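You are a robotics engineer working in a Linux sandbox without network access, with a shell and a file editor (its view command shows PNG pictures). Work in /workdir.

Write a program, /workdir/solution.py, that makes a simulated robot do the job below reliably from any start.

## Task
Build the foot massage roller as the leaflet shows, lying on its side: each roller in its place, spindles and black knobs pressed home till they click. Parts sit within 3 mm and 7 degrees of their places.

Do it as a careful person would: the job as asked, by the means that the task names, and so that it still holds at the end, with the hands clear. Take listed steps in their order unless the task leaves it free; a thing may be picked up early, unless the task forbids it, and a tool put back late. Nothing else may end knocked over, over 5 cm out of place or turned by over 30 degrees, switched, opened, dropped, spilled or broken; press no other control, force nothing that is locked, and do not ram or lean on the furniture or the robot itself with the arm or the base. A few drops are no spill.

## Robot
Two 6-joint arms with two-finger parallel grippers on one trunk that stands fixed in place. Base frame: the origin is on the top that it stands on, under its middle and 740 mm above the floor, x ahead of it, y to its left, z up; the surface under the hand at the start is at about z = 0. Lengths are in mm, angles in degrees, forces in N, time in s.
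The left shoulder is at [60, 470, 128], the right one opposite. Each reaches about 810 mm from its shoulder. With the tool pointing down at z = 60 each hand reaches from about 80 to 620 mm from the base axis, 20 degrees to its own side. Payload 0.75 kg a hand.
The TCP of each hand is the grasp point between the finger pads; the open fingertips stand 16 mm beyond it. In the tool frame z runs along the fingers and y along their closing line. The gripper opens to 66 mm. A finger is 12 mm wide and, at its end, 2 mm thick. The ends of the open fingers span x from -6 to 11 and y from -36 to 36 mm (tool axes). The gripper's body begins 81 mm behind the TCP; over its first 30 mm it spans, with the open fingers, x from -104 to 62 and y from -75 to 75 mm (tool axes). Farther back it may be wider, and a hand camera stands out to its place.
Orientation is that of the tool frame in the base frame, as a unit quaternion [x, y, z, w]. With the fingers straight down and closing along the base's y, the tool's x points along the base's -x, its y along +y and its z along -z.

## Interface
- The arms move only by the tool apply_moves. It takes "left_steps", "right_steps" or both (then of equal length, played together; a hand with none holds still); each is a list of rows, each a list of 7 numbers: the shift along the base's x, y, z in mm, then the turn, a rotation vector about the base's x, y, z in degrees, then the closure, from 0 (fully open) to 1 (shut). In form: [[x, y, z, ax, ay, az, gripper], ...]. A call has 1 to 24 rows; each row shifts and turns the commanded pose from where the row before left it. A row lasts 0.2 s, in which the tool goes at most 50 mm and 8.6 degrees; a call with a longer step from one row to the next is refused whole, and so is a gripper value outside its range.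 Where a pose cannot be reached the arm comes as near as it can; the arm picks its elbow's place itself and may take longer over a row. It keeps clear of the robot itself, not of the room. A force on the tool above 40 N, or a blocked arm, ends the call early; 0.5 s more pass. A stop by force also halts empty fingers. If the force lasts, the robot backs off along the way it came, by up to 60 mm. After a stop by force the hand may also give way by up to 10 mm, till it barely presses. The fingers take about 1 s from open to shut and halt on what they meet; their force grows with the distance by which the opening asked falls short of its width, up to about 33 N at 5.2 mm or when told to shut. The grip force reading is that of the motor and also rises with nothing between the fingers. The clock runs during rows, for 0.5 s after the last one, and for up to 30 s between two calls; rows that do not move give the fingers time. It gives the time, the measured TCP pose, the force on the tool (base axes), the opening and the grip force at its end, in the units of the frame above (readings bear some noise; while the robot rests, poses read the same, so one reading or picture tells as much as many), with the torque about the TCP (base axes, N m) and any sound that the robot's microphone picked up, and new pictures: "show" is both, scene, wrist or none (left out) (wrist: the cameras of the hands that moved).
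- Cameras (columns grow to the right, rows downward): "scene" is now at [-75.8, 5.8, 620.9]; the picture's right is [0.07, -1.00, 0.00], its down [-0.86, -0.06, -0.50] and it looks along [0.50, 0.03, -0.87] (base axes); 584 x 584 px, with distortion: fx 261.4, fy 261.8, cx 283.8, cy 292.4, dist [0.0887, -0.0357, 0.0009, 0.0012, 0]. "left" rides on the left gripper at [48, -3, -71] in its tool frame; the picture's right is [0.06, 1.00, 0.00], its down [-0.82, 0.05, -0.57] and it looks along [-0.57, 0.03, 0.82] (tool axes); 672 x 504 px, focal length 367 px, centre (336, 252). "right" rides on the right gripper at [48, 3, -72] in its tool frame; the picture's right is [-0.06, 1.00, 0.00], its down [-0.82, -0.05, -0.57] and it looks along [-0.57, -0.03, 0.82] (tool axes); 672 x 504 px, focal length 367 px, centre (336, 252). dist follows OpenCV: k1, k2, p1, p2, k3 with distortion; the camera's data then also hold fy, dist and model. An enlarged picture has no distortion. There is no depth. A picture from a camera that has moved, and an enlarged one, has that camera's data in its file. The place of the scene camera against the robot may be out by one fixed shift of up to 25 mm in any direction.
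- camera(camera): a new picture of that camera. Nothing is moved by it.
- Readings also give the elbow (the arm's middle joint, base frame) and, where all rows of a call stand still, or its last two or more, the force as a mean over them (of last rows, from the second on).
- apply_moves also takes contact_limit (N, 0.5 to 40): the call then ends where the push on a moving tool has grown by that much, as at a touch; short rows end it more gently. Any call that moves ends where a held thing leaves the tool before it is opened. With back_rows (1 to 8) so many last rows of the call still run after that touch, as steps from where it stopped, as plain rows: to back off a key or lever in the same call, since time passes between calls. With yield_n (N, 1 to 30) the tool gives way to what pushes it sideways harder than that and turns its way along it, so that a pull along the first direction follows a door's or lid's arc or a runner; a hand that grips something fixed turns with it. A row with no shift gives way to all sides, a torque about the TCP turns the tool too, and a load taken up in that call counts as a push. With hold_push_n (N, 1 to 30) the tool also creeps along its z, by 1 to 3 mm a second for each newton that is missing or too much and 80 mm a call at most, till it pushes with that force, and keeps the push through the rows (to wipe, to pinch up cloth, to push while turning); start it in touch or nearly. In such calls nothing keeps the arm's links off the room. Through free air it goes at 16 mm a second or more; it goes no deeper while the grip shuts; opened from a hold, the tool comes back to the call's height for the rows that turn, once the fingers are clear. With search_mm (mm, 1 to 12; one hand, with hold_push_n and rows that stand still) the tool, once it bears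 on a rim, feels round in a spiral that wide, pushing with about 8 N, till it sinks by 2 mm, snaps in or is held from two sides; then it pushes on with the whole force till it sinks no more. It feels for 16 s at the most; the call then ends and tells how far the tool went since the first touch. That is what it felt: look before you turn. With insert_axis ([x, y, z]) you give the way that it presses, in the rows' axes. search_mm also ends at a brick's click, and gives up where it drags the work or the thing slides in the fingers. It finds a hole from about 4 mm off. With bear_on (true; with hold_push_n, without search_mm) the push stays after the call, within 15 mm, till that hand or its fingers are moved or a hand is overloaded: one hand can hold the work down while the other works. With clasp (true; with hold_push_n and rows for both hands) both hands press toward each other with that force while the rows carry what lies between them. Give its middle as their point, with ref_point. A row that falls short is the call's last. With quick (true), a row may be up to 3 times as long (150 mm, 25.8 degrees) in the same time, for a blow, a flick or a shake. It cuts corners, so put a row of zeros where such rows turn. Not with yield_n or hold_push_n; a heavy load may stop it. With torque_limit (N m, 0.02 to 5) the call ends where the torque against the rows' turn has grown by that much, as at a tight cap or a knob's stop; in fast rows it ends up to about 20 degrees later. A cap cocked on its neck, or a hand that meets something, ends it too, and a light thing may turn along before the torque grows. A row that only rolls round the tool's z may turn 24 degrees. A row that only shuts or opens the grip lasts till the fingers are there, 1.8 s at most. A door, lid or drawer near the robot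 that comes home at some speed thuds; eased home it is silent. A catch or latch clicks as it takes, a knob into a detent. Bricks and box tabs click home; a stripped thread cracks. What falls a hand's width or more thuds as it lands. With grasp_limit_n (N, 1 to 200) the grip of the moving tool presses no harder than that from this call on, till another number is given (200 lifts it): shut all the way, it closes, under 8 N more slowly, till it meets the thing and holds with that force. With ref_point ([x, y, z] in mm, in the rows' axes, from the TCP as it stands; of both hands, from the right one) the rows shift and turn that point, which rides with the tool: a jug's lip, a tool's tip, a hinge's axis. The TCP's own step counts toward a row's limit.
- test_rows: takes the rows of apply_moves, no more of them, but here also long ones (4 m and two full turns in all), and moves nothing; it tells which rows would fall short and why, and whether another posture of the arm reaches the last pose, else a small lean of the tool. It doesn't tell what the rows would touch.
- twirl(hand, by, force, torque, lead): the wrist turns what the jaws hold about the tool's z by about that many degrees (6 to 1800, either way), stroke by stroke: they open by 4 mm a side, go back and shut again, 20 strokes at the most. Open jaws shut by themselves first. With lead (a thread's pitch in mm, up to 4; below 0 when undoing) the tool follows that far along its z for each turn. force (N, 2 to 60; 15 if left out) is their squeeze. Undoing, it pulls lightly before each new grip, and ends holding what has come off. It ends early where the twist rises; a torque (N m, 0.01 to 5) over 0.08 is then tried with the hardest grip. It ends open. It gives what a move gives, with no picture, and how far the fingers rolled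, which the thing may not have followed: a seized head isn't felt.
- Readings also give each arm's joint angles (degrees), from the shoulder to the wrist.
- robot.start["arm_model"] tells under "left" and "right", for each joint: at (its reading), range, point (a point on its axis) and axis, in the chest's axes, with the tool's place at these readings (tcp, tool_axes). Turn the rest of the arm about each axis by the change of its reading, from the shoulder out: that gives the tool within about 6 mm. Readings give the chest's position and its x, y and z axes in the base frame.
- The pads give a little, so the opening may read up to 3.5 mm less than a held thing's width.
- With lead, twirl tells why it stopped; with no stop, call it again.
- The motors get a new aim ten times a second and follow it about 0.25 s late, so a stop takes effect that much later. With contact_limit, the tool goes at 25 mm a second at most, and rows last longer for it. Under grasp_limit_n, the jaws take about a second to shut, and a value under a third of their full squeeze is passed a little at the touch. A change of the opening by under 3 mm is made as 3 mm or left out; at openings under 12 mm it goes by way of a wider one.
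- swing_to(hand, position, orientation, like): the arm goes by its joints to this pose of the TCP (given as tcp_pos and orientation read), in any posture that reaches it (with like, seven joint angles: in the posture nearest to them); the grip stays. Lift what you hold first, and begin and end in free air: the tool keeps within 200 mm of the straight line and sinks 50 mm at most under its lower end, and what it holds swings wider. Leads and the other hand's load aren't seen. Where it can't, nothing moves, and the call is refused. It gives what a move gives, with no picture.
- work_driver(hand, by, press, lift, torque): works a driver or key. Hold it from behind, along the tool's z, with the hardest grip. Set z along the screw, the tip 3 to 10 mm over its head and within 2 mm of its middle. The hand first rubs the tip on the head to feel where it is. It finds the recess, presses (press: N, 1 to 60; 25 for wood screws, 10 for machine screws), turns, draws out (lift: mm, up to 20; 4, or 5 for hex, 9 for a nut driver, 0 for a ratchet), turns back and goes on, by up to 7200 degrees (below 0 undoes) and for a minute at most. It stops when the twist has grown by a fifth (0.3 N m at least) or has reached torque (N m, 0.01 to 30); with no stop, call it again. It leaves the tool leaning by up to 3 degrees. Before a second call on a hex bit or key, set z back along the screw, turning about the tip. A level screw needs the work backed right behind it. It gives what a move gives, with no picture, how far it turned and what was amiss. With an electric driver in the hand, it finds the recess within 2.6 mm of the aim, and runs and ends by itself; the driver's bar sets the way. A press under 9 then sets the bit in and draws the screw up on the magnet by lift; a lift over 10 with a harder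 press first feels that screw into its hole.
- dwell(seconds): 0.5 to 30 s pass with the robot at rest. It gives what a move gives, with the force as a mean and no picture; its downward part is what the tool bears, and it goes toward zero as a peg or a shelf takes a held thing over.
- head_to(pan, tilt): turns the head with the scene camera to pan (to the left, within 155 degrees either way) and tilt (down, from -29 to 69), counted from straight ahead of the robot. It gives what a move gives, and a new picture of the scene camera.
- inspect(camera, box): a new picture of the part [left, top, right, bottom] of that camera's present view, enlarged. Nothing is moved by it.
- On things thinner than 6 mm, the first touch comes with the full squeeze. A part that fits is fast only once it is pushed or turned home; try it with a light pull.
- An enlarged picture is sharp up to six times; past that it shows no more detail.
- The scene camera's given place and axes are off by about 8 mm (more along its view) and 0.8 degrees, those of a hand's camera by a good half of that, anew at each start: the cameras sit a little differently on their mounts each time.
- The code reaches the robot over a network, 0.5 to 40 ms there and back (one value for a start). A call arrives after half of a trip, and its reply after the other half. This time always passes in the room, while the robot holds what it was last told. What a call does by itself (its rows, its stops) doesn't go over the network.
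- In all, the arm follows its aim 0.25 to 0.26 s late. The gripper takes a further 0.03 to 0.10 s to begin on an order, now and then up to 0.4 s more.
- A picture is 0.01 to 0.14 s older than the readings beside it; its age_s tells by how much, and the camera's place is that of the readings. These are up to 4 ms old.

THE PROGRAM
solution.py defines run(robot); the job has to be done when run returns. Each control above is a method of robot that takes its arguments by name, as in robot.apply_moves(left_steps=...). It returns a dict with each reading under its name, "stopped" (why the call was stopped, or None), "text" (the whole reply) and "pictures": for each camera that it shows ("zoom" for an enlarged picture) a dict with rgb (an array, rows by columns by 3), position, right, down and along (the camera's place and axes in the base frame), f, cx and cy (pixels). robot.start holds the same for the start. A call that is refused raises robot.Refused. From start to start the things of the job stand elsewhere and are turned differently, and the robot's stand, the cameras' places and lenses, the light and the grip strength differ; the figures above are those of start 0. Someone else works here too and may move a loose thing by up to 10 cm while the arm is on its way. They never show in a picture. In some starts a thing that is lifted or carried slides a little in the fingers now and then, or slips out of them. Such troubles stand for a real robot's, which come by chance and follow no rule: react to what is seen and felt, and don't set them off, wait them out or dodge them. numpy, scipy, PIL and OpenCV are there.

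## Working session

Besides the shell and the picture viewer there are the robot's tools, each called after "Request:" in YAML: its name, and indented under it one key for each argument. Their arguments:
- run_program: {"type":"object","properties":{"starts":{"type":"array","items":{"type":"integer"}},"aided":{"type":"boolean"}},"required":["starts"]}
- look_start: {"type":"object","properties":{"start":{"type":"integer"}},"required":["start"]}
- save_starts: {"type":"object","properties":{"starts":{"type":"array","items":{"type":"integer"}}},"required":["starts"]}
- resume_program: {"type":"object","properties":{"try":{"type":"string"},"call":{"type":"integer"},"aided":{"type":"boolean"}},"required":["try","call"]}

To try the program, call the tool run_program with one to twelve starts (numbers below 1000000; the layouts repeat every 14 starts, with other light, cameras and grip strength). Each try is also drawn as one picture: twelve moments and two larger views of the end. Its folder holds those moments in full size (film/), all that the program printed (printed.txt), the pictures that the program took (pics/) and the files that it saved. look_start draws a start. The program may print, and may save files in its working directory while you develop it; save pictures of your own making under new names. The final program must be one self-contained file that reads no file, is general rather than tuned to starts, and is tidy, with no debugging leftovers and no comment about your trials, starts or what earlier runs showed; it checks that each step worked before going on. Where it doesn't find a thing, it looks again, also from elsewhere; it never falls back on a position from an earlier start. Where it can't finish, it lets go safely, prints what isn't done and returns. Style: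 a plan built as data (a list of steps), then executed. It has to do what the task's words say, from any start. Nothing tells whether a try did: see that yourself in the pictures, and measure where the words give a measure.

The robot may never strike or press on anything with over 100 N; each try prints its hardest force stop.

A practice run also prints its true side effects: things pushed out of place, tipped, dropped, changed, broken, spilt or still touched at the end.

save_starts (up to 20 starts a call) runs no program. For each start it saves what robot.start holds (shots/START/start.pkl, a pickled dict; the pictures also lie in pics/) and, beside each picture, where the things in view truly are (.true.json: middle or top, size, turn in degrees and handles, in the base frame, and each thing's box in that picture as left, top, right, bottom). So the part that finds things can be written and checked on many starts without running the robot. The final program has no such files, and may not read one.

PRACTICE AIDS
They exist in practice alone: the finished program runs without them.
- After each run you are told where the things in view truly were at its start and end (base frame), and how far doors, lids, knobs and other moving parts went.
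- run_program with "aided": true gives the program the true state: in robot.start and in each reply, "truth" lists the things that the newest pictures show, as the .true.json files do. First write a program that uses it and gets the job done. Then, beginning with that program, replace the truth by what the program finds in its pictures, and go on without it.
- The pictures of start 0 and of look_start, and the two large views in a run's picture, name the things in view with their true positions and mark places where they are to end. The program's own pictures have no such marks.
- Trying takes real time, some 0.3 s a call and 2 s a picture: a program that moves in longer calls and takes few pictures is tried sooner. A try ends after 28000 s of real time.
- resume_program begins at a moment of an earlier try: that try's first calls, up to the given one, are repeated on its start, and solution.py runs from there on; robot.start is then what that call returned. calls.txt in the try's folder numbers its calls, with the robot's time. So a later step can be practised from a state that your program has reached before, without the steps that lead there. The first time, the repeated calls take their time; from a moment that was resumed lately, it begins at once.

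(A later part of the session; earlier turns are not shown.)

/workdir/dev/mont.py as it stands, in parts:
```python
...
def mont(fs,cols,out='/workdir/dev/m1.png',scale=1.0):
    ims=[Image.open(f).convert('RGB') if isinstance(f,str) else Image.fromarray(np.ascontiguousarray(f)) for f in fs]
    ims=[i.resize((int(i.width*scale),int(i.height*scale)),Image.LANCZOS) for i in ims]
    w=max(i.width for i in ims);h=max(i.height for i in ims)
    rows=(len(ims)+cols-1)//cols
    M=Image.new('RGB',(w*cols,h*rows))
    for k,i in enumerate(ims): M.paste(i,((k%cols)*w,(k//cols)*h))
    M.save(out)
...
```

View /workdir/dev/m1.png

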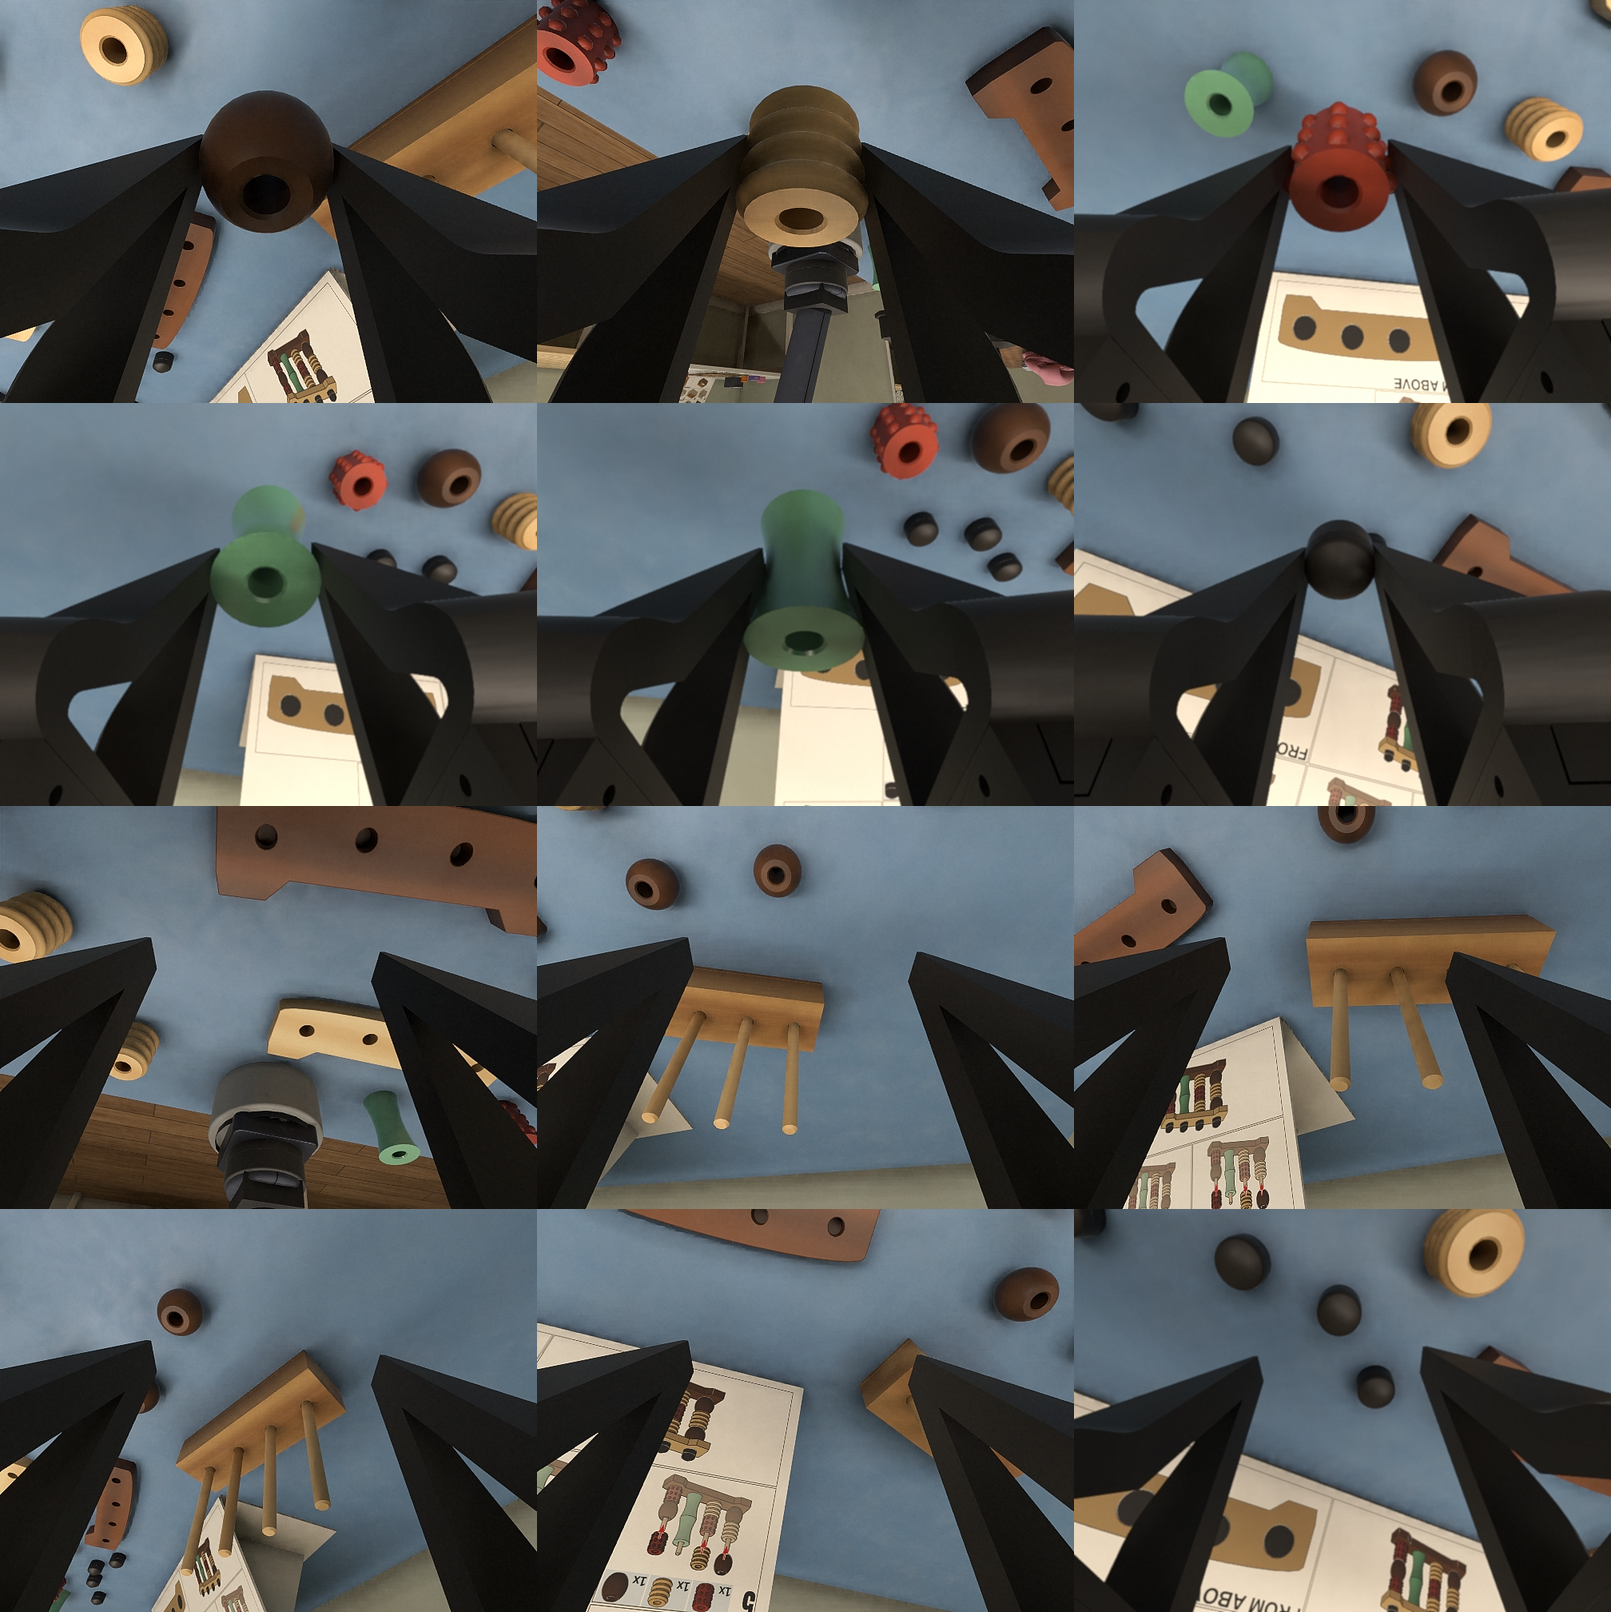

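```bash
cd /workdir && ls && cat dev/exp/base.py
```

```text
dev
pics
runs
shots
solution.py
start0
import numpy as np, pickle, itertools, cv2
from scipy.spatial.transform import Rotation as Rot
np.set_printoptions(precision=2,suppress=True,linewidth=200)
D=np.pi/180
def rz(a):
    c,s=np.cos(a),np.sin(a); return np.array([[c,-s,0],[s,c,0],[0,0,1.]])
def ry(a):
    c,s=np.cos(a),np.sin(a); return np.array([[c,0,s],[0,1.,0],[-s,0,c]])
SH={'left':np.array([60,470,127.9]),'right':np.array([60,-470,127.9])}
SG={'left':np.array([-1,1,1,-1,1,-1.]),'right':np.ones(6)}
UP=np.array([59.55,0,300.]);FO=300.;HA=199.8
def fk(h,q,full=False):
    R1=rz(q[0]);R2=R1@ry(q[1]);e=SH[h]+R2@UP;R3=R2@ry(q[2]);w=e+R3[:,2]*FO
    R4=R3@rz(q[3]);R5=R4@ry(q[4]);R=R5@rz(q[5]);p=w+R[:,2]*HA
    if full: return p,R,np.array([SH[h],SH[h],e,w,w,w]),np.array([[0,0,1],R1[:,1],R1[:,1],R3[:,2],R4[:,1],R[:,2]])
    return p,R
def jac(h,q,tip=np.zeros(3)):
    p,R,P,A=fk(h,q,True); return np.vstack([np.cross(A,p+R@tip-P).T,A.T])
def ik(h,p,R):
    w=p-R[:,2]*HA-SH[h];q1=np.arctan2(w[1],w[0]);r=np.hypot(w[0],w[1]);Dd=np.hypot(r,w[2]);L=np.linalg.norm(UP);b=np.arctan2(UP[0],UP[2])
    c=(Dd*Dd-L*L-FO*FO)/(2*L*FO)
    if abs(c)>1: return None
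    e=np.arccos(c);q3=e+b;q2=np.arctan2(r,w[2])-np.arctan2(FO*np.sin(e),L+FO*np.cos(e))-b
    M=(rz(q1)@ry(q2+q3)).T@R
    q5=np.arccos(np.clip(M[2,2],-1,1));q4=np.arctan2(M[1,2],M[0,2]);q6=np.arctan2(M[2,1],-M[2,0])
    return np.array([q1,q2,q3,q4,q5,q6])
def toolR(az,tilt=0):
    return rz(np.radians(az))@ry(np.radians(180-tilt))
def readq(h,r):
    q0=np.radians(np.array(r[h+'_joint angles'])[[0,1,3,4,5,6]])*SG[h]
    p=np.array(r[h+'_tcp_pos']);Rm=Rot.from_quat(r[h+'_orientation']).as_matrix();el=np.array(r[h+'_elbow'])
    a,R,P,A=fk(h,q0,True);J=jac(h,q0)
    Je=np.zeros((3,6));Je[:,:2]=np.cross(A[:2],P[2]-P[:2]).T
    sq=np.radians(0.03);sp=0.06;sr=np.radians(0.04)
    M=np.vstack([np.eye(6)/sq,J[:3]/sp,J[3:]/sr,Je/0.1])
    e=np.r_[np.zeros(6),(p-a)/sp,Rot.from_matrix(Rm@R.T).as_rotvec()/sr,(el-P[2])/0.1]
    return q0+np.linalg.lstsq(M,e,rcond=None)[0]
def grav(h,q):
    p,R,P,A=fk(h,q,True)
    pts=[(0.5*(P[1]+P[2]),0.8,1),(0.5*(P[2]+P[3]),0.75,2),(P[3]+R[:,2]*75,0.75,5)]
    return np.array([sum(A[j]@np.cross((x-P[j])/1000,[0,0,-9.81*m]) for x,m,l in pts if l>=j) for j in range(6)])
CAL={'left':np.array([0.08,0.27,0.14,0.02,-0.47,0.04,0,-0.02,-0.12,-0.31,0.04,0,-4.5,0.73,7.7,-0.11,-0.02,-0.02,-3.13,0.1,0.25]),
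 'right':np.array([0.2,0.35,-0.01,-0.5,-0.19,-1.04,0,0,-0.03,-0.08,-0.31,0,1.,1.14,-7.15,0.32,-0.06,-0.18,-0.09,0,-0.19])}
BAND=np.array([.37,.62,.43,.14,.15,.28])*D
GAIN=np.array([.5,.55,.6,.35,.35,.45])
NOISE=np.array([.1,.14,.16,.11,.08,.18])*D
SUBS=[list(s) for n in range(1,7) for s in itertools.combinations(range(6),n)]
class Arm:
    def __init__(s,robot,h,log):
        s.r=robot;s.h=h;s.q=readq(h,robot.start);s.lag=np.zeros(6);s.g=0;s.a=CAL[h];s.log=log;s.last=robot.start
    def pose(s,q=None):
        q=s.q if q is None else q;a=s.a
        p,R=fk(s.h,q+D*(a[:6]+a[6:12]*grav(s.h,q)));return p+a[18:],R
    def ik(s,p,R):
        a=s.a;q=ik(s.h,p-a[18:],R);return q-D*(a[:6]+a[6:12]*grav(s.h,q))
    def send(s,aims,tag='',**kw):
        p,R=fk(s.h,s.q+s.lag);rows=[]
        for q in aims:
            a,B=fk(s.h,q);rows.append([*map(float,a-p),*map(float,Rot.from_matrix(B@R.T).as_rotvec(degrees=True)),s.g]);p,R=a,B
        q0=s.q;l0=s.lag;rows.append([0]*6+[s.g])
        for i in range(0,len(rows),24):
            r=s.r.apply_moves(**{s.h+'_steps':rows[i:i+24]},**kw)
            if r['stopped']: print('STOP',r['stopped']);break
        odd={k:v for k,v in r.items() if not k.startswith(('left_','right_','chest','head','text','time_s','stopped','pictures','truth')) and 'allow' not in k}
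        if odd: print('ODD',odd)
        s.last=r;s.q=readq(s.h,r);m=s.q-q0
        qe=q0.copy()
        for a in aims: qe=np.clip(qe,a-BAND,a+BAND)
        s.miss=s.q-qe
        s.lag=aims[-1]-s.q+(np.where(np.abs(m).max()>3*D,0.8,GAIN))*s.miss
        if r['stopped']: s.lag*=0
        s.log.append(dict(tag=tag,h=s.h,q0=q0,q=s.q,dc=aims[-1]-q0-l0,l0=l0,lag=s.lag,r={k:v for k,v in r.items() if k!='pictures'}))
        return r
    def go(s,p,R=None,step=30,**kw):
        a,B=s.pose();R=B if R is None else R;p=np.array(p,float);w=Rot.from_matrix(R@B.T).as_rotvec()
        n=int(max(1,np.ceil(np.linalg.norm(p-a)/step),np.ceil(np.linalg.norm(w)/D/6)))
        qs=[s.q]+[s.ik(a+(p-a)*i/n,Rot.from_rotvec(w*i/n).as_matrix()@B) for i in range(1,n+1)]
        lag=s.lag.copy();aims=[]
        for u,v in zip(qs,qs[1:]):
            lag=np.where(np.abs(v-u)>0.1*D,np.sign(v-u)*BAND,lag);aims.append(v+lag)
        return s.send(aims,**kw)
    def err(s,p,R,tip):
        a,B=s.pose();return np.r_[p-a-B@tip,Rot.from_matrix(R@B.T).as_rotvec()]
    def nudge(s,p,R,tip,tol,tag='nudge',**kw):
        W=1/(np.array(tol)*[1,1,1,D,D,D]);e=s.err(p,R,tip)*W;J=jac(s.h,s.q,tip)*W[:,None];best=(np.inf,)
        for S in SUBS:
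            x=np.linalg.solve(J[:,S].T@J[:,S]+np.eye(len(S))/(3*D)**2,J[:,S].T@e)
            rev=np.sign(x)*s.lag[S]<0.3*BAND[S]
            c=((J[:,S]@x-e)**2).sum()+((J[:,S]*NOISE[S]*np.where(rev,1.2,1))**2).sum()
            if c<best[0]: best=(c,S,x)
        _,S,x=best;d=np.clip(s.lag,-0.6*BAND,0.6*BAND)-s.lag;sg=np.sign(x);d[S]=x+sg*BAND[S]-s.lag[S]
        return s.send([s.q+s.lag+d],tag=tag,**kw)
    def settle(s,p,R,tip=np.zeros(3),tol=(.4,.4,1.5,1,1,2),n=15):
        for i in range(n):
            e=s.err(p,R,tip)/[1,1,1,D,D,D]
            if np.all(np.abs(e)<tol): break
            s.nudge(p,R,tip,tol)
        return i,s.err(p,R,tip)/[1,1,1,D,D,D]
    def grip(s,g,**kw):
        s.g=g;return s.send([s.q+s.lag],**kw)
    def state(s,t=''):
        r=s.last;h=s.h;snd=[l for l in r['text'].split('\n') if 'sound' in l.lower() or 'click' in l.lower() or 'thud' in l.lower()]
        print(t,s.pose()[0],'F',np.array(r[h+'_ft_force']),'gap',r[h+'_finger_gap'],r[h+'_finger_force'],snd)
PICS=[]
def pic(robot,arms,c,box=None):
    r=robot.camera(camera=c) if box is None else robot.inspect(camera=c,box=box)
    p=r['pictures'][c if box is None else 'zoom']
    PICS.append(dict(cam=c,box=box,pic=p,q={a.h:a.q for a in arms},gap={a.h:a.last[a.h+'_finger_gap'] for a in arms},truth=r.get('truth')))
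    return p
def box(P,X,s):
    x=np.array([P['right'],P['down'],P['along']])@(np.array(X)-P['position'])
    u=cv2.projectPoints(x[None],np.zeros(3),np.zeros(3),np.array([[P['f'],0,P['cx']],[0,P['fy'],P['cy']],[0,0,1]]),P['dist'])[0].ravel()
    s=s*P['f']/x[2]/2
    return [int(np.clip(v,0,584)) for v in(u[0]-s,u[1]-s,u[0]+s,u[1]+s)]
```

```bash
cd /workdir && cat dev/exp/e5.py && cat dev/ba2.py && cat dev/mont.py && cat dev/plot.py && ls dev runs
```

```text
def goto(A,p,R,**kw):
    A.go(p,R,**kw)
    if np.linalg.norm(A.pose()[0]-p)>5: A.go(p,R)
def run(robot):
    log=[];L=Arm(robot,'left',log);R=Arm(robot,'right',log);AS=(L,R)
    P=robot.head_to(pan=0,tilt=64)['pictures']['scene']
    pin=np.array([3.2,0,16])
    for A,xy,zt,az,t in((L,[194.09,213.65],13,-60,0),(L,[126.08,187.49],12,-130,20),(R,[205.43,-296.19],12,20,0),(R,[222.04,-355.02],38,20,0),(R,[222.04,-355.02],20,20,15),(R,[253,-191],5,40,0)):
        Rt=toolR(az,t);T=np.r_[xy,zt]-Rt@pin;A.g=0.15
        goto(A,[*A.pose()[0][:2],200],A.pose()[1]);goto(A,T+[0,0,180],Rt);goto(A,T+[0,0,65],Rt);pic(robot,AS,A.h)
        A.go(T,Rt,step=15);print(A.settle(T,Rt));A.grip(1);A.state('grip');pic(robot,AS,A.h)
        p,B=A.pose();A.go(p+[0,0,100],B,step=15);pic(robot,AS,A.h);A.state('up')
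        A.go(p+[0,0,4],B,step=15);A.settle(p,B,n=4);A.grip(0.15);A.go(p+[0,0,100],B,step=15)
    goto(R,[300,-450,260],toolR(5))
    for p,az,t in(([190,60,120],-165,0),([200,330,200],-10,0),([230,200,180],-20,0),([240,380,200],-60,0),([250,60,180],20,0)):
        goto(L,[*L.pose()[0][:2],220],L.pose()[1]);goto(L,[*p[:2],220],toolR(az,t));L.go(p);L.grip(0);pic(robot,AS,'left')
    pickle.dump((log,PICS),open('log.pkl','wb'))
import sys,glob; sys.path.insert(0,'/workdir/dev')
from ba0 import *
from scipy.optimize import least_squares
def marks(things):
    L=[]
    for t in things:
        c=np.array(t['centre'],float);c[2]=t['foot_top_z'][1]
        if 'cheek' in t['name']:
            R=rz(np.radians(t['yaw']))
            for x,y in((-75,3.5),(-25,8.5),(25,8.5),(75,3.5)): L.append(c+R@[x,y,0])
        elif 'roller' in t['name']: L.append(c-[0,0,0.7])
    return np.array(L)
def grav(h,q):
    p,R,P,A=fk(h,q,True)
    pts=[(0.5*(P[1]+P[2]),0.8,1),(0.5*(P[2]+P[3]),0.75,2),(P[3]+R[:,2]*75,0.75,5)]
    return np.array([sum(A[j]@np.cross((x-P[j])/1000,[0,0,-9.81*m]) for x,m,l in pts if l>=j) for j in range(6)])
for f in sorted(glob.glob('runs/010_*/log.pkl')):
    log,pics=pickle.load(open(f,'rb'));L=marks(pics[0]['truth']);O={};mount={};G={}
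    for k in range(8,26):
        P=pics[k];p=P['pic'];o,R=T=camT(p);h=P['cam']
        a,B=fk(h,P['q'][h]);mount[h]=(B.T@(o-a),B.T@R) if h not in mount else mount[h];G[k]=grav(h,P['q'][h])
        for it,search in enumerate((16,4)):
            u,z=proj(p,L,T);found=[]
            for i in range(len(L)):
                d=L[i]-T[0]
                if z[i]<30 or u[i].min()<0 or u[i,0]>672 or u[i,1]>504 or -d[2]/np.linalg.norm(d)<0.55: continue
                r=hole(p,L[i],5.8 if i>3 else 5.3,search,T)
                if r and r[1]>0.15 and r[3]<0.4: found.append((i,proj(p,r[0],T)[0][0]))
            if len(found)<2: break
            def TT(x): return o+x[:3],Rot.from_rotvec(x[3:]).as_matrix()@R
            g=lambda x: np.r_[(proj(p,L[[a[0] for a in found]],TT(x))[0]-[a[1] for a in found]).ravel()/2,x[:3]/10,x[3:]/0.03]
            T=TT(least_squares(g,np.zeros(6),loss='soft_l1').x)
        if len(found)>1: O[k]=(np.array([a[0] for a in found]),np.array([a[1] for a in found]))
    def res(x,det=False):
        X=L+np.c_[x[36:].reshape(-1,2),np.zeros(len(L))];out=[]
        for k in O:
            h=pics[k]['cam'];a=x[:18] if h=='left' else x[18:36]
            p,B=fk(h,pics[k]['q'][h]+np.radians(a[:6]+a[6:12]*G[k]));m,Q=mount[h]
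            out.append(proj(pics[k]['pic'],X[O[k][0]],(p+B@(m+a[12:15]),B@Q@Rot.from_rotvec(a[15:18],degrees=True).as_matrix()))[0]-O[k][1])
        if det: return np.concatenate(out)
        pri=np.r_[[2]*6,[.3]*6,[5]*3,[.6]*3]
        return np.r_[np.concatenate(out).ravel()/0.4,x[:18]/pri,x[18:36]/pri,x[36:52]/1.5,x[52:]/0.4]
    x=least_squares(res,np.zeros(36+2*len(L)),loss='soft_l1').x;r=np.abs(res(x,True))
    print(f[10:17],len(O),len(r),'res',np.percentile(r,[50,90,99]))
    for a in(x[:18],x[18:36]): print('  off',a[:6].round(1),'flex',a[7:11],'mount',a[12:18].round(1))
import sys
from PIL import Image
import numpy as np
def mont(fs,cols,out='/workdir/dev/m1.png',scale=1.0):
    ims=[Image.open(f).convert('RGB') if isinstance(f,str) else Image.fromarray(np.ascontiguousarray(f)) for f in fs]
    ims=[i.resize((int(i.width*scale),int(i.height*scale)),Image.LANCZOS) for i in ims]
    w=max(i.width for i in ims);h=max(i.height for i in ims)
    rows=(len(ims)+cols-1)//cols
    M=Image.new('RGB',(w*cols,h*rows))
    for k,i in enumerate(ims): M.paste(i,((k%cols)*w,(k//cols)*h))
    M.save(out)
if __name__=='__main__':
    mont(sys.argv[3:],int(sys.argv[1]),scale=float(sys.argv[2]))
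import numpy as np, cv2
COL=[(0,0,220),(0,150,0),(220,0,0),(0,150,200),(200,0,200),(150,150,0),(0,0,0)]
def panel(series,title='',W=420,H=260):
    im=np.full((H,W,3),255,np.uint8)
    X=np.concatenate([np.asarray(s[0],float) for s in series]);Y=np.concatenate([np.asarray(s[1],float) for s in series])
    x0,x1,y0,y1=np.nanmin(X),np.nanmax(X)+1e-9,np.nanmin(Y),np.nanmax(Y)+1e-9
    f=lambda x,y:(int(45+(x-x0)/(x1-x0)*(W-55)),int(H-20-(y-y0)/(y1-y0)*(H-40)))
    for t in np.linspace(0,1,5):
        y=y0+t*(y1-y0);cv2.line(im,f(x0,y),f(x1,y),(225,)*3);cv2.putText(im,f'{y:.3g}',(0,f(x0,y)[1]+3),0,0.38,(0,0,0))
        x=x0+t*(x1-x0);cv2.line(im,f(x,y0),f(x,y1),(225,)*3);cv2.putText(im,f'{x:.3g}',(f(x,y0)[0]-15,H-5),0,0.38,(0,0,0))
    for i,s in enumerate(series):
        P=[f(x,y) for x,y in zip(s[0],s[1]) if np.isfinite(x+y)]
        for p in P: cv2.circle(im,p,2,COL[i%7],-1)
        if len(s)>2:
            for a,b in zip(P,P[1:]): cv2.line(im,a,b,COL[i%7],1,cv2.LINE_AA)
    cv2.putText(im,title,(50,12),0,0.45,(0,0,0));return im
def grid(ps,cols,out='/workdir/dev/m1.png'):
    ps=list(ps)
    while len(ps)%cols: ps.append(ps[0]*0)
    cv2.imwrite(out,np.vstack([np.hstack(ps[i:i+cols]) for i in range(0,len(ps),cols)]))
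dev:
ba0.py
ba1.py
ba2.py
exp
fr1.py
fr2.py
geo0.py
kin0.py
kin1.py
m1.png
m2.png
mont.py
obs.pkl
plot.py
x.pkl
x0.py

runs:
002_start5
003_start5
004_start12
004_start5
005_start5
006_start5
007_start5
008_start5
009_start5
010_start14
010_start15
010_start16
010_start17
010_start18
010_start20
010_start21
010_start22
010_start24
010_start25
010_start26
010_start27
011_start5
012_start5
013_start14
014_start5
015_start5
016_start5
017_start5
018_start5
019_start5
020_start5
021_start4
022_start5
023_start5
```

```bash
cd /workdir && cat dev/ba0.py | head -80; cat dev/geo0.py; python3 - <<'E'
import pickle,numpy as np,sys
sys.path.insert(0,'dev')
from mont import mont
log,P=pickle.load(open('runs/010_start20/log.pkl','rb'))
for i,p in enumerate(P): print(i,p['cam'],p['box'],p['pic']['rgb'].shape,round(p['pic']['f'],1),round(p['pic']['cx'],1),round(p['pic']['cy'],1))
print({k:(v if k!='rgb' else 0) for k,v in P[1]['pic'].items()})
print({k:(v if k!='rgb' else 0) for k,v in P[2]['pic'].items()})
print({k:(v if k!='rgb' else 0) for k,v in P[8]['pic'].items()})
print(P[1]['truth'][:3])
mont([P[i]['pic']['rgb'] for i in (1,2,3,4,5,6)],3,scale=0.8)
E
```

```text
import sys,pickle; sys.path.insert(0,'/workdir/dev')
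from kin1 import *
from mont import mont
import cv2
def camT(p): return np.array(p['position']),Rot.from_matrix(np.c_[p['right'],p['down'],p['along']]).as_matrix()
def proj(p,X,T=None):
    o,R=T or camT(p); x=(np.atleast_2d(X)-o)@R
    u=x[:,:2]/x[:,2:]
    if 'dist' in p:
        k1,k2,p1,p2,k3=p['dist'];r2=(u**2).sum(1);a,b=u.T
        k=1+k1*r2+k2*r2**2+k3*r2**3
        u=np.c_[a*k+2*p1*a*b+p2*(r2+2*a*a),b*k+p1*(r2+2*b*b)+2*p2*a*b]
    return u*[p['f'],p.get('fy',p['f'])]+[p['cx'],p['cy']],x[:,2]
def marks(things):
    L=[]
    for t in things:
        c=np.array(t['centre'],float);c[2]=t['foot_top_z'][1]
        if 'cheek' in t['name']:
            R=rz(np.radians(t['yaw']))
            for x,y in((-69,3),(-23,8),(23,8),(69,3)): L.append(c+R@[x,y,0])
        elif 'roller' in t['name']: L.append(c)
    return np.array(L)
def back(p,u,z,T=None):
    o,R=T or camT(p); d=R@np.r_[(np.asarray(u)-[p['cx'],p['cy']])/p['f'],1]
    return o+d*(z-o[2])/d[2]
def rect(p,c,half,res,T=None):
    n=int(half/res);a=np.arange(-n,n+1)*res
    X=np.stack(np.meshgrid(a,a),-1).reshape(-1,2)+c[:2]
    u,z=proj(p,np.c_[X,np.full(len(X),c[2])],T)
    u=u.reshape(2*n+1,2*n+1,2).astype(np.float32)-0.5
    return cv2.remap(p['rgb'].astype(np.float32),u[...,0],u[...,1],cv2.INTER_LINEAR,borderValue=(np.nan,)*3),a
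def hole(p,c,r,search,T=None):
    res=0.25
    im,a=rect(p,c,search+r+4,res,T)
    g=np.log(np.nan_to_num(im[...,0],nan=0)+8)
    k=np.arange(-int((r+2.5)/res),int((r+2.5)/res)+1)*res;rr=np.hypot(*np.meshgrid(k,k))
    ang=np.arctan2(*np.meshgrid(k,k));S=[]
    for s in range(6):
        sec=((ang+np.pi)/(2*np.pi)*6).astype(int)%6==s
        o=((rr>r+0.7)&(rr<r+2.5)&sec)*1.;i=((rr<r-0.5)&(rr>r-2.5)&sec)*1.
        S.append(cv2.filter2D(g,-1,(o/o.sum()-i/i.sum()).astype(np.float32)))
    S=np.min(S,0);S[np.hypot(*np.meshgrid(a,a))>search]=-9
    y,x=np.unravel_index(S.argmax(),S.shape);sc=S.max()
    c=c+[a[x],a[y],0]
    th=np.linspace(0,2*np.pi,48,endpoint=False);d=np.c_[np.cos(th),np.sin(th),0*th];rs=np.arange(r-2,r+2,0.05)
    img=p['rgb'][...,0].astype(np.float32)
    for it in range(3):
        X=(c+d[:,None]*rs[None,:,None]).reshape(-1,3);u=proj(p,X,T)[0].reshape(48,-1,2).astype(np.float32)-0.5
        if u.min()<1 or u[...,0].max()>img.shape[1]-2 or u[...,1].max()>img.shape[0]-2: return None
        pr=cv2.remap(img,u[...,0],u[...,1],cv2.INTER_CUBIC)
        gr=np.maximum(np.gradient(cv2.GaussianBlur(pr,(0,1),5),axis=1),0)**3
        e=(gr*rs).sum(1)/(gr.sum(1)+1e-9)
        A=np.c_[d[:,:2],np.ones(48)];w=np.ones(48)
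        for _ in range(5):
            x=np.linalg.lstsq(A*w[:,None],e*w,rcond=None)[0];w=1/np.sqrt(1+((A@x-e)/0.15)**2)
        c=c+[x[0],x[1],0]
    return c,sc,x[2],np.std(A@x-e)
import sys; sys.path.insert(0,'/workdir/dev')
import ba1
from ba0 import *
x=pickle.load(open('dev/x.pkl','rb'))
def cam(P):
    h=P['cam'];a=x[:21] if h=='left' else x[21:42]
    q=P['q'][h]+np.radians(a[:6]+a[6:12]*ba1.grav(h,P['q'][h]))
    p,B=fk(h,q);m,Q=ba1.mount[h]
    return p+B@(m+a[12:15])+a[18:21],B@Q@Rot.from_rotvec(a[15:18],degrees=True).as_matrix()
X=ba1.L+np.c_[x[42:].reshape(-1,2),np.zeros(len(ba1.L))]
def plane(P,c,e1,e2,h1,h2,res,gridmm=5):
    a=np.arange(-h1,h1,res);b=np.arange(h2,-h2,-res)
    A,B=np.meshgrid(a,b);W=c+A[...,None]*e1+B[...,None]*e2
    u=proj(P['pic'],W.reshape(-1,3),cam(P))[0].reshape(*A.shape,2).astype(np.float32)-0.5
    im=cv2.remap(P['pic']['rgb'],u[...,0],u[...,1],cv2.INTER_CUBIC)
    im=(255*(im/255)**0.7).astype(np.uint8)
    for gx in np.arange(-200,201,gridmm):
        for gy in np.arange(-200,201,gridmm):
            cv2.circle(im,(int(round((gx+h1)/res)),int(round((h2-gy)/res))),2 if gx%(2*gridmm)==0 and gy%(2*gridmm)==0 else 1,(255,255,0) if gx and gy else (255,0,255),-1)
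    return im
0 scene [177, 211, 390, 425] (584, 584, 3) 776.4 293.0 223.6
1 scene None (584, 584, 3) 280.2 283.8 292.4
2 scene [97, 190, 241, 334] (584, 584, 3) 1148.2 750.7 414.3
3 scene [211, 191, 355, 335] (584, 584, 3) 1143.7 295.4 410.0
4 scene [326, 190, 470, 334] (584, 584, 3) 1148.9 -163.0 414.2
5 scene [59, 286, 231, 458] (584, 584, 3) 978.8 760.2 22.3
6 scene [197, 285, 369, 457] (584, 584, 3) 958.8 294.8 30.6
7 scene [336, 286, 508, 458] (584, 584, 3) 979.2 -172.4 22.3
8 left None (504, 672, 3) 367.1 336.0 252.0
9 left None (504, 672, 3) 367.1 336.0 252.0
10 left None (504, 672, 3) 367.1 336.0 252.0
11 left None (504, 672, 3) 367.1 336.0 252.0
12 left None (504, 672, 3) 367.1 336.0 252.0
13 left None (504, 672, 3) 367.1 336.0 252.0
14 left None (504, 672, 3) 367.1 336.0 252.0
15 left None (504, 672, 3) 367.1 336.0 252.0
16 left None (504, 672, 3) 367.1 336.0 252.0
17 right None (504, 672, 3) 367.1 336.0 252.0
18 right None (504, 672, 3) 367.1 336.0 252.0
19 right None (504, 672, 3) 367.1 336.0 252.0
20 right None (504, 672, 3) 367.1 336.0 252.0
21 right None (504, 672, 3) 367.1 336.0 252.0
22 right None (504, 672, 3) 367.1 336.0 252.0
23 right None (504, 672, 3) 367.1 336.0 252.0
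24 right None (504, 672, 3) 367.1 336.0 252.0
25 right None (504, 672, 3) 367.1 336.0 252.0
{'position': array([-82.6,   0. , 615.1]), 'right': array([ 9.e-04, -1.e+00,  0.e+00]), 'down': array([-8.992e-01, -8.000e-04, -4.374e-01]), 'along': array([ 4.374e-01,  4.000e-04, -8.992e-01]), 'f': 280.2, 'cx': 283.8, 'cy': 292.4, 'fy': 280.6, 'dist': array([ 0.0887, -0.0357,  0.0009,  0.0012,  0.    ]), 'model': 'radial', 'age_s': 0.1, 'rgb': 0}
{'position': array([-82.6,   0. , 615.1]), 'right': array([ 9.e-04, -1.e+00,  0.e+00]), 'down': array([-8.993e-01, -8.000e-04, -4.374e-01]), 'along': array([ 4.374e-01,  4.000e-04, -8.993e-01]), 'f': 1148.2, 'cx': 750.7, 'cy': 414.3, 'age_s': 0.107, 'rgb': 0}
{'position': array([181.1, 176.3, 274.4]), 'right': array([ 0.9139,  0.4054, -0.02  ]), 'down': array([ 0.3446, -0.7489,  0.5661]), 'along': array([ 0.2145, -0.5242, -0.8241]), 'f': 367.1, 'cx': 336.0, 'cy': 252.0, 'age_s': 0.107, 'rgb': 0}
[{'name': 'dark cheek', 'centre': [268.0, 44.0, 8.0], 'size': [200.0, 55.0, 16.0], 'yaw': -94.0, 'tilt': 0, 'foot_top_z': [0.0, 16.0]}, {'name': 'pale cheek', 'centre': [161.0, 43.0, 7.0], 'size': [200.0, 55.0, 14.0], 'yaw': -102.0, 'tilt': 0, 'foot_top_z': [0.0, 14.0]}, {'name': 'ball roller', 'centre': [218.0, 285.0, 18.0], 'size': [37.0, 37.0, 36.0], 'yaw': -105.0, 'tilt': 0, 'foot_top_z': [0.0, 36.0]}]
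```

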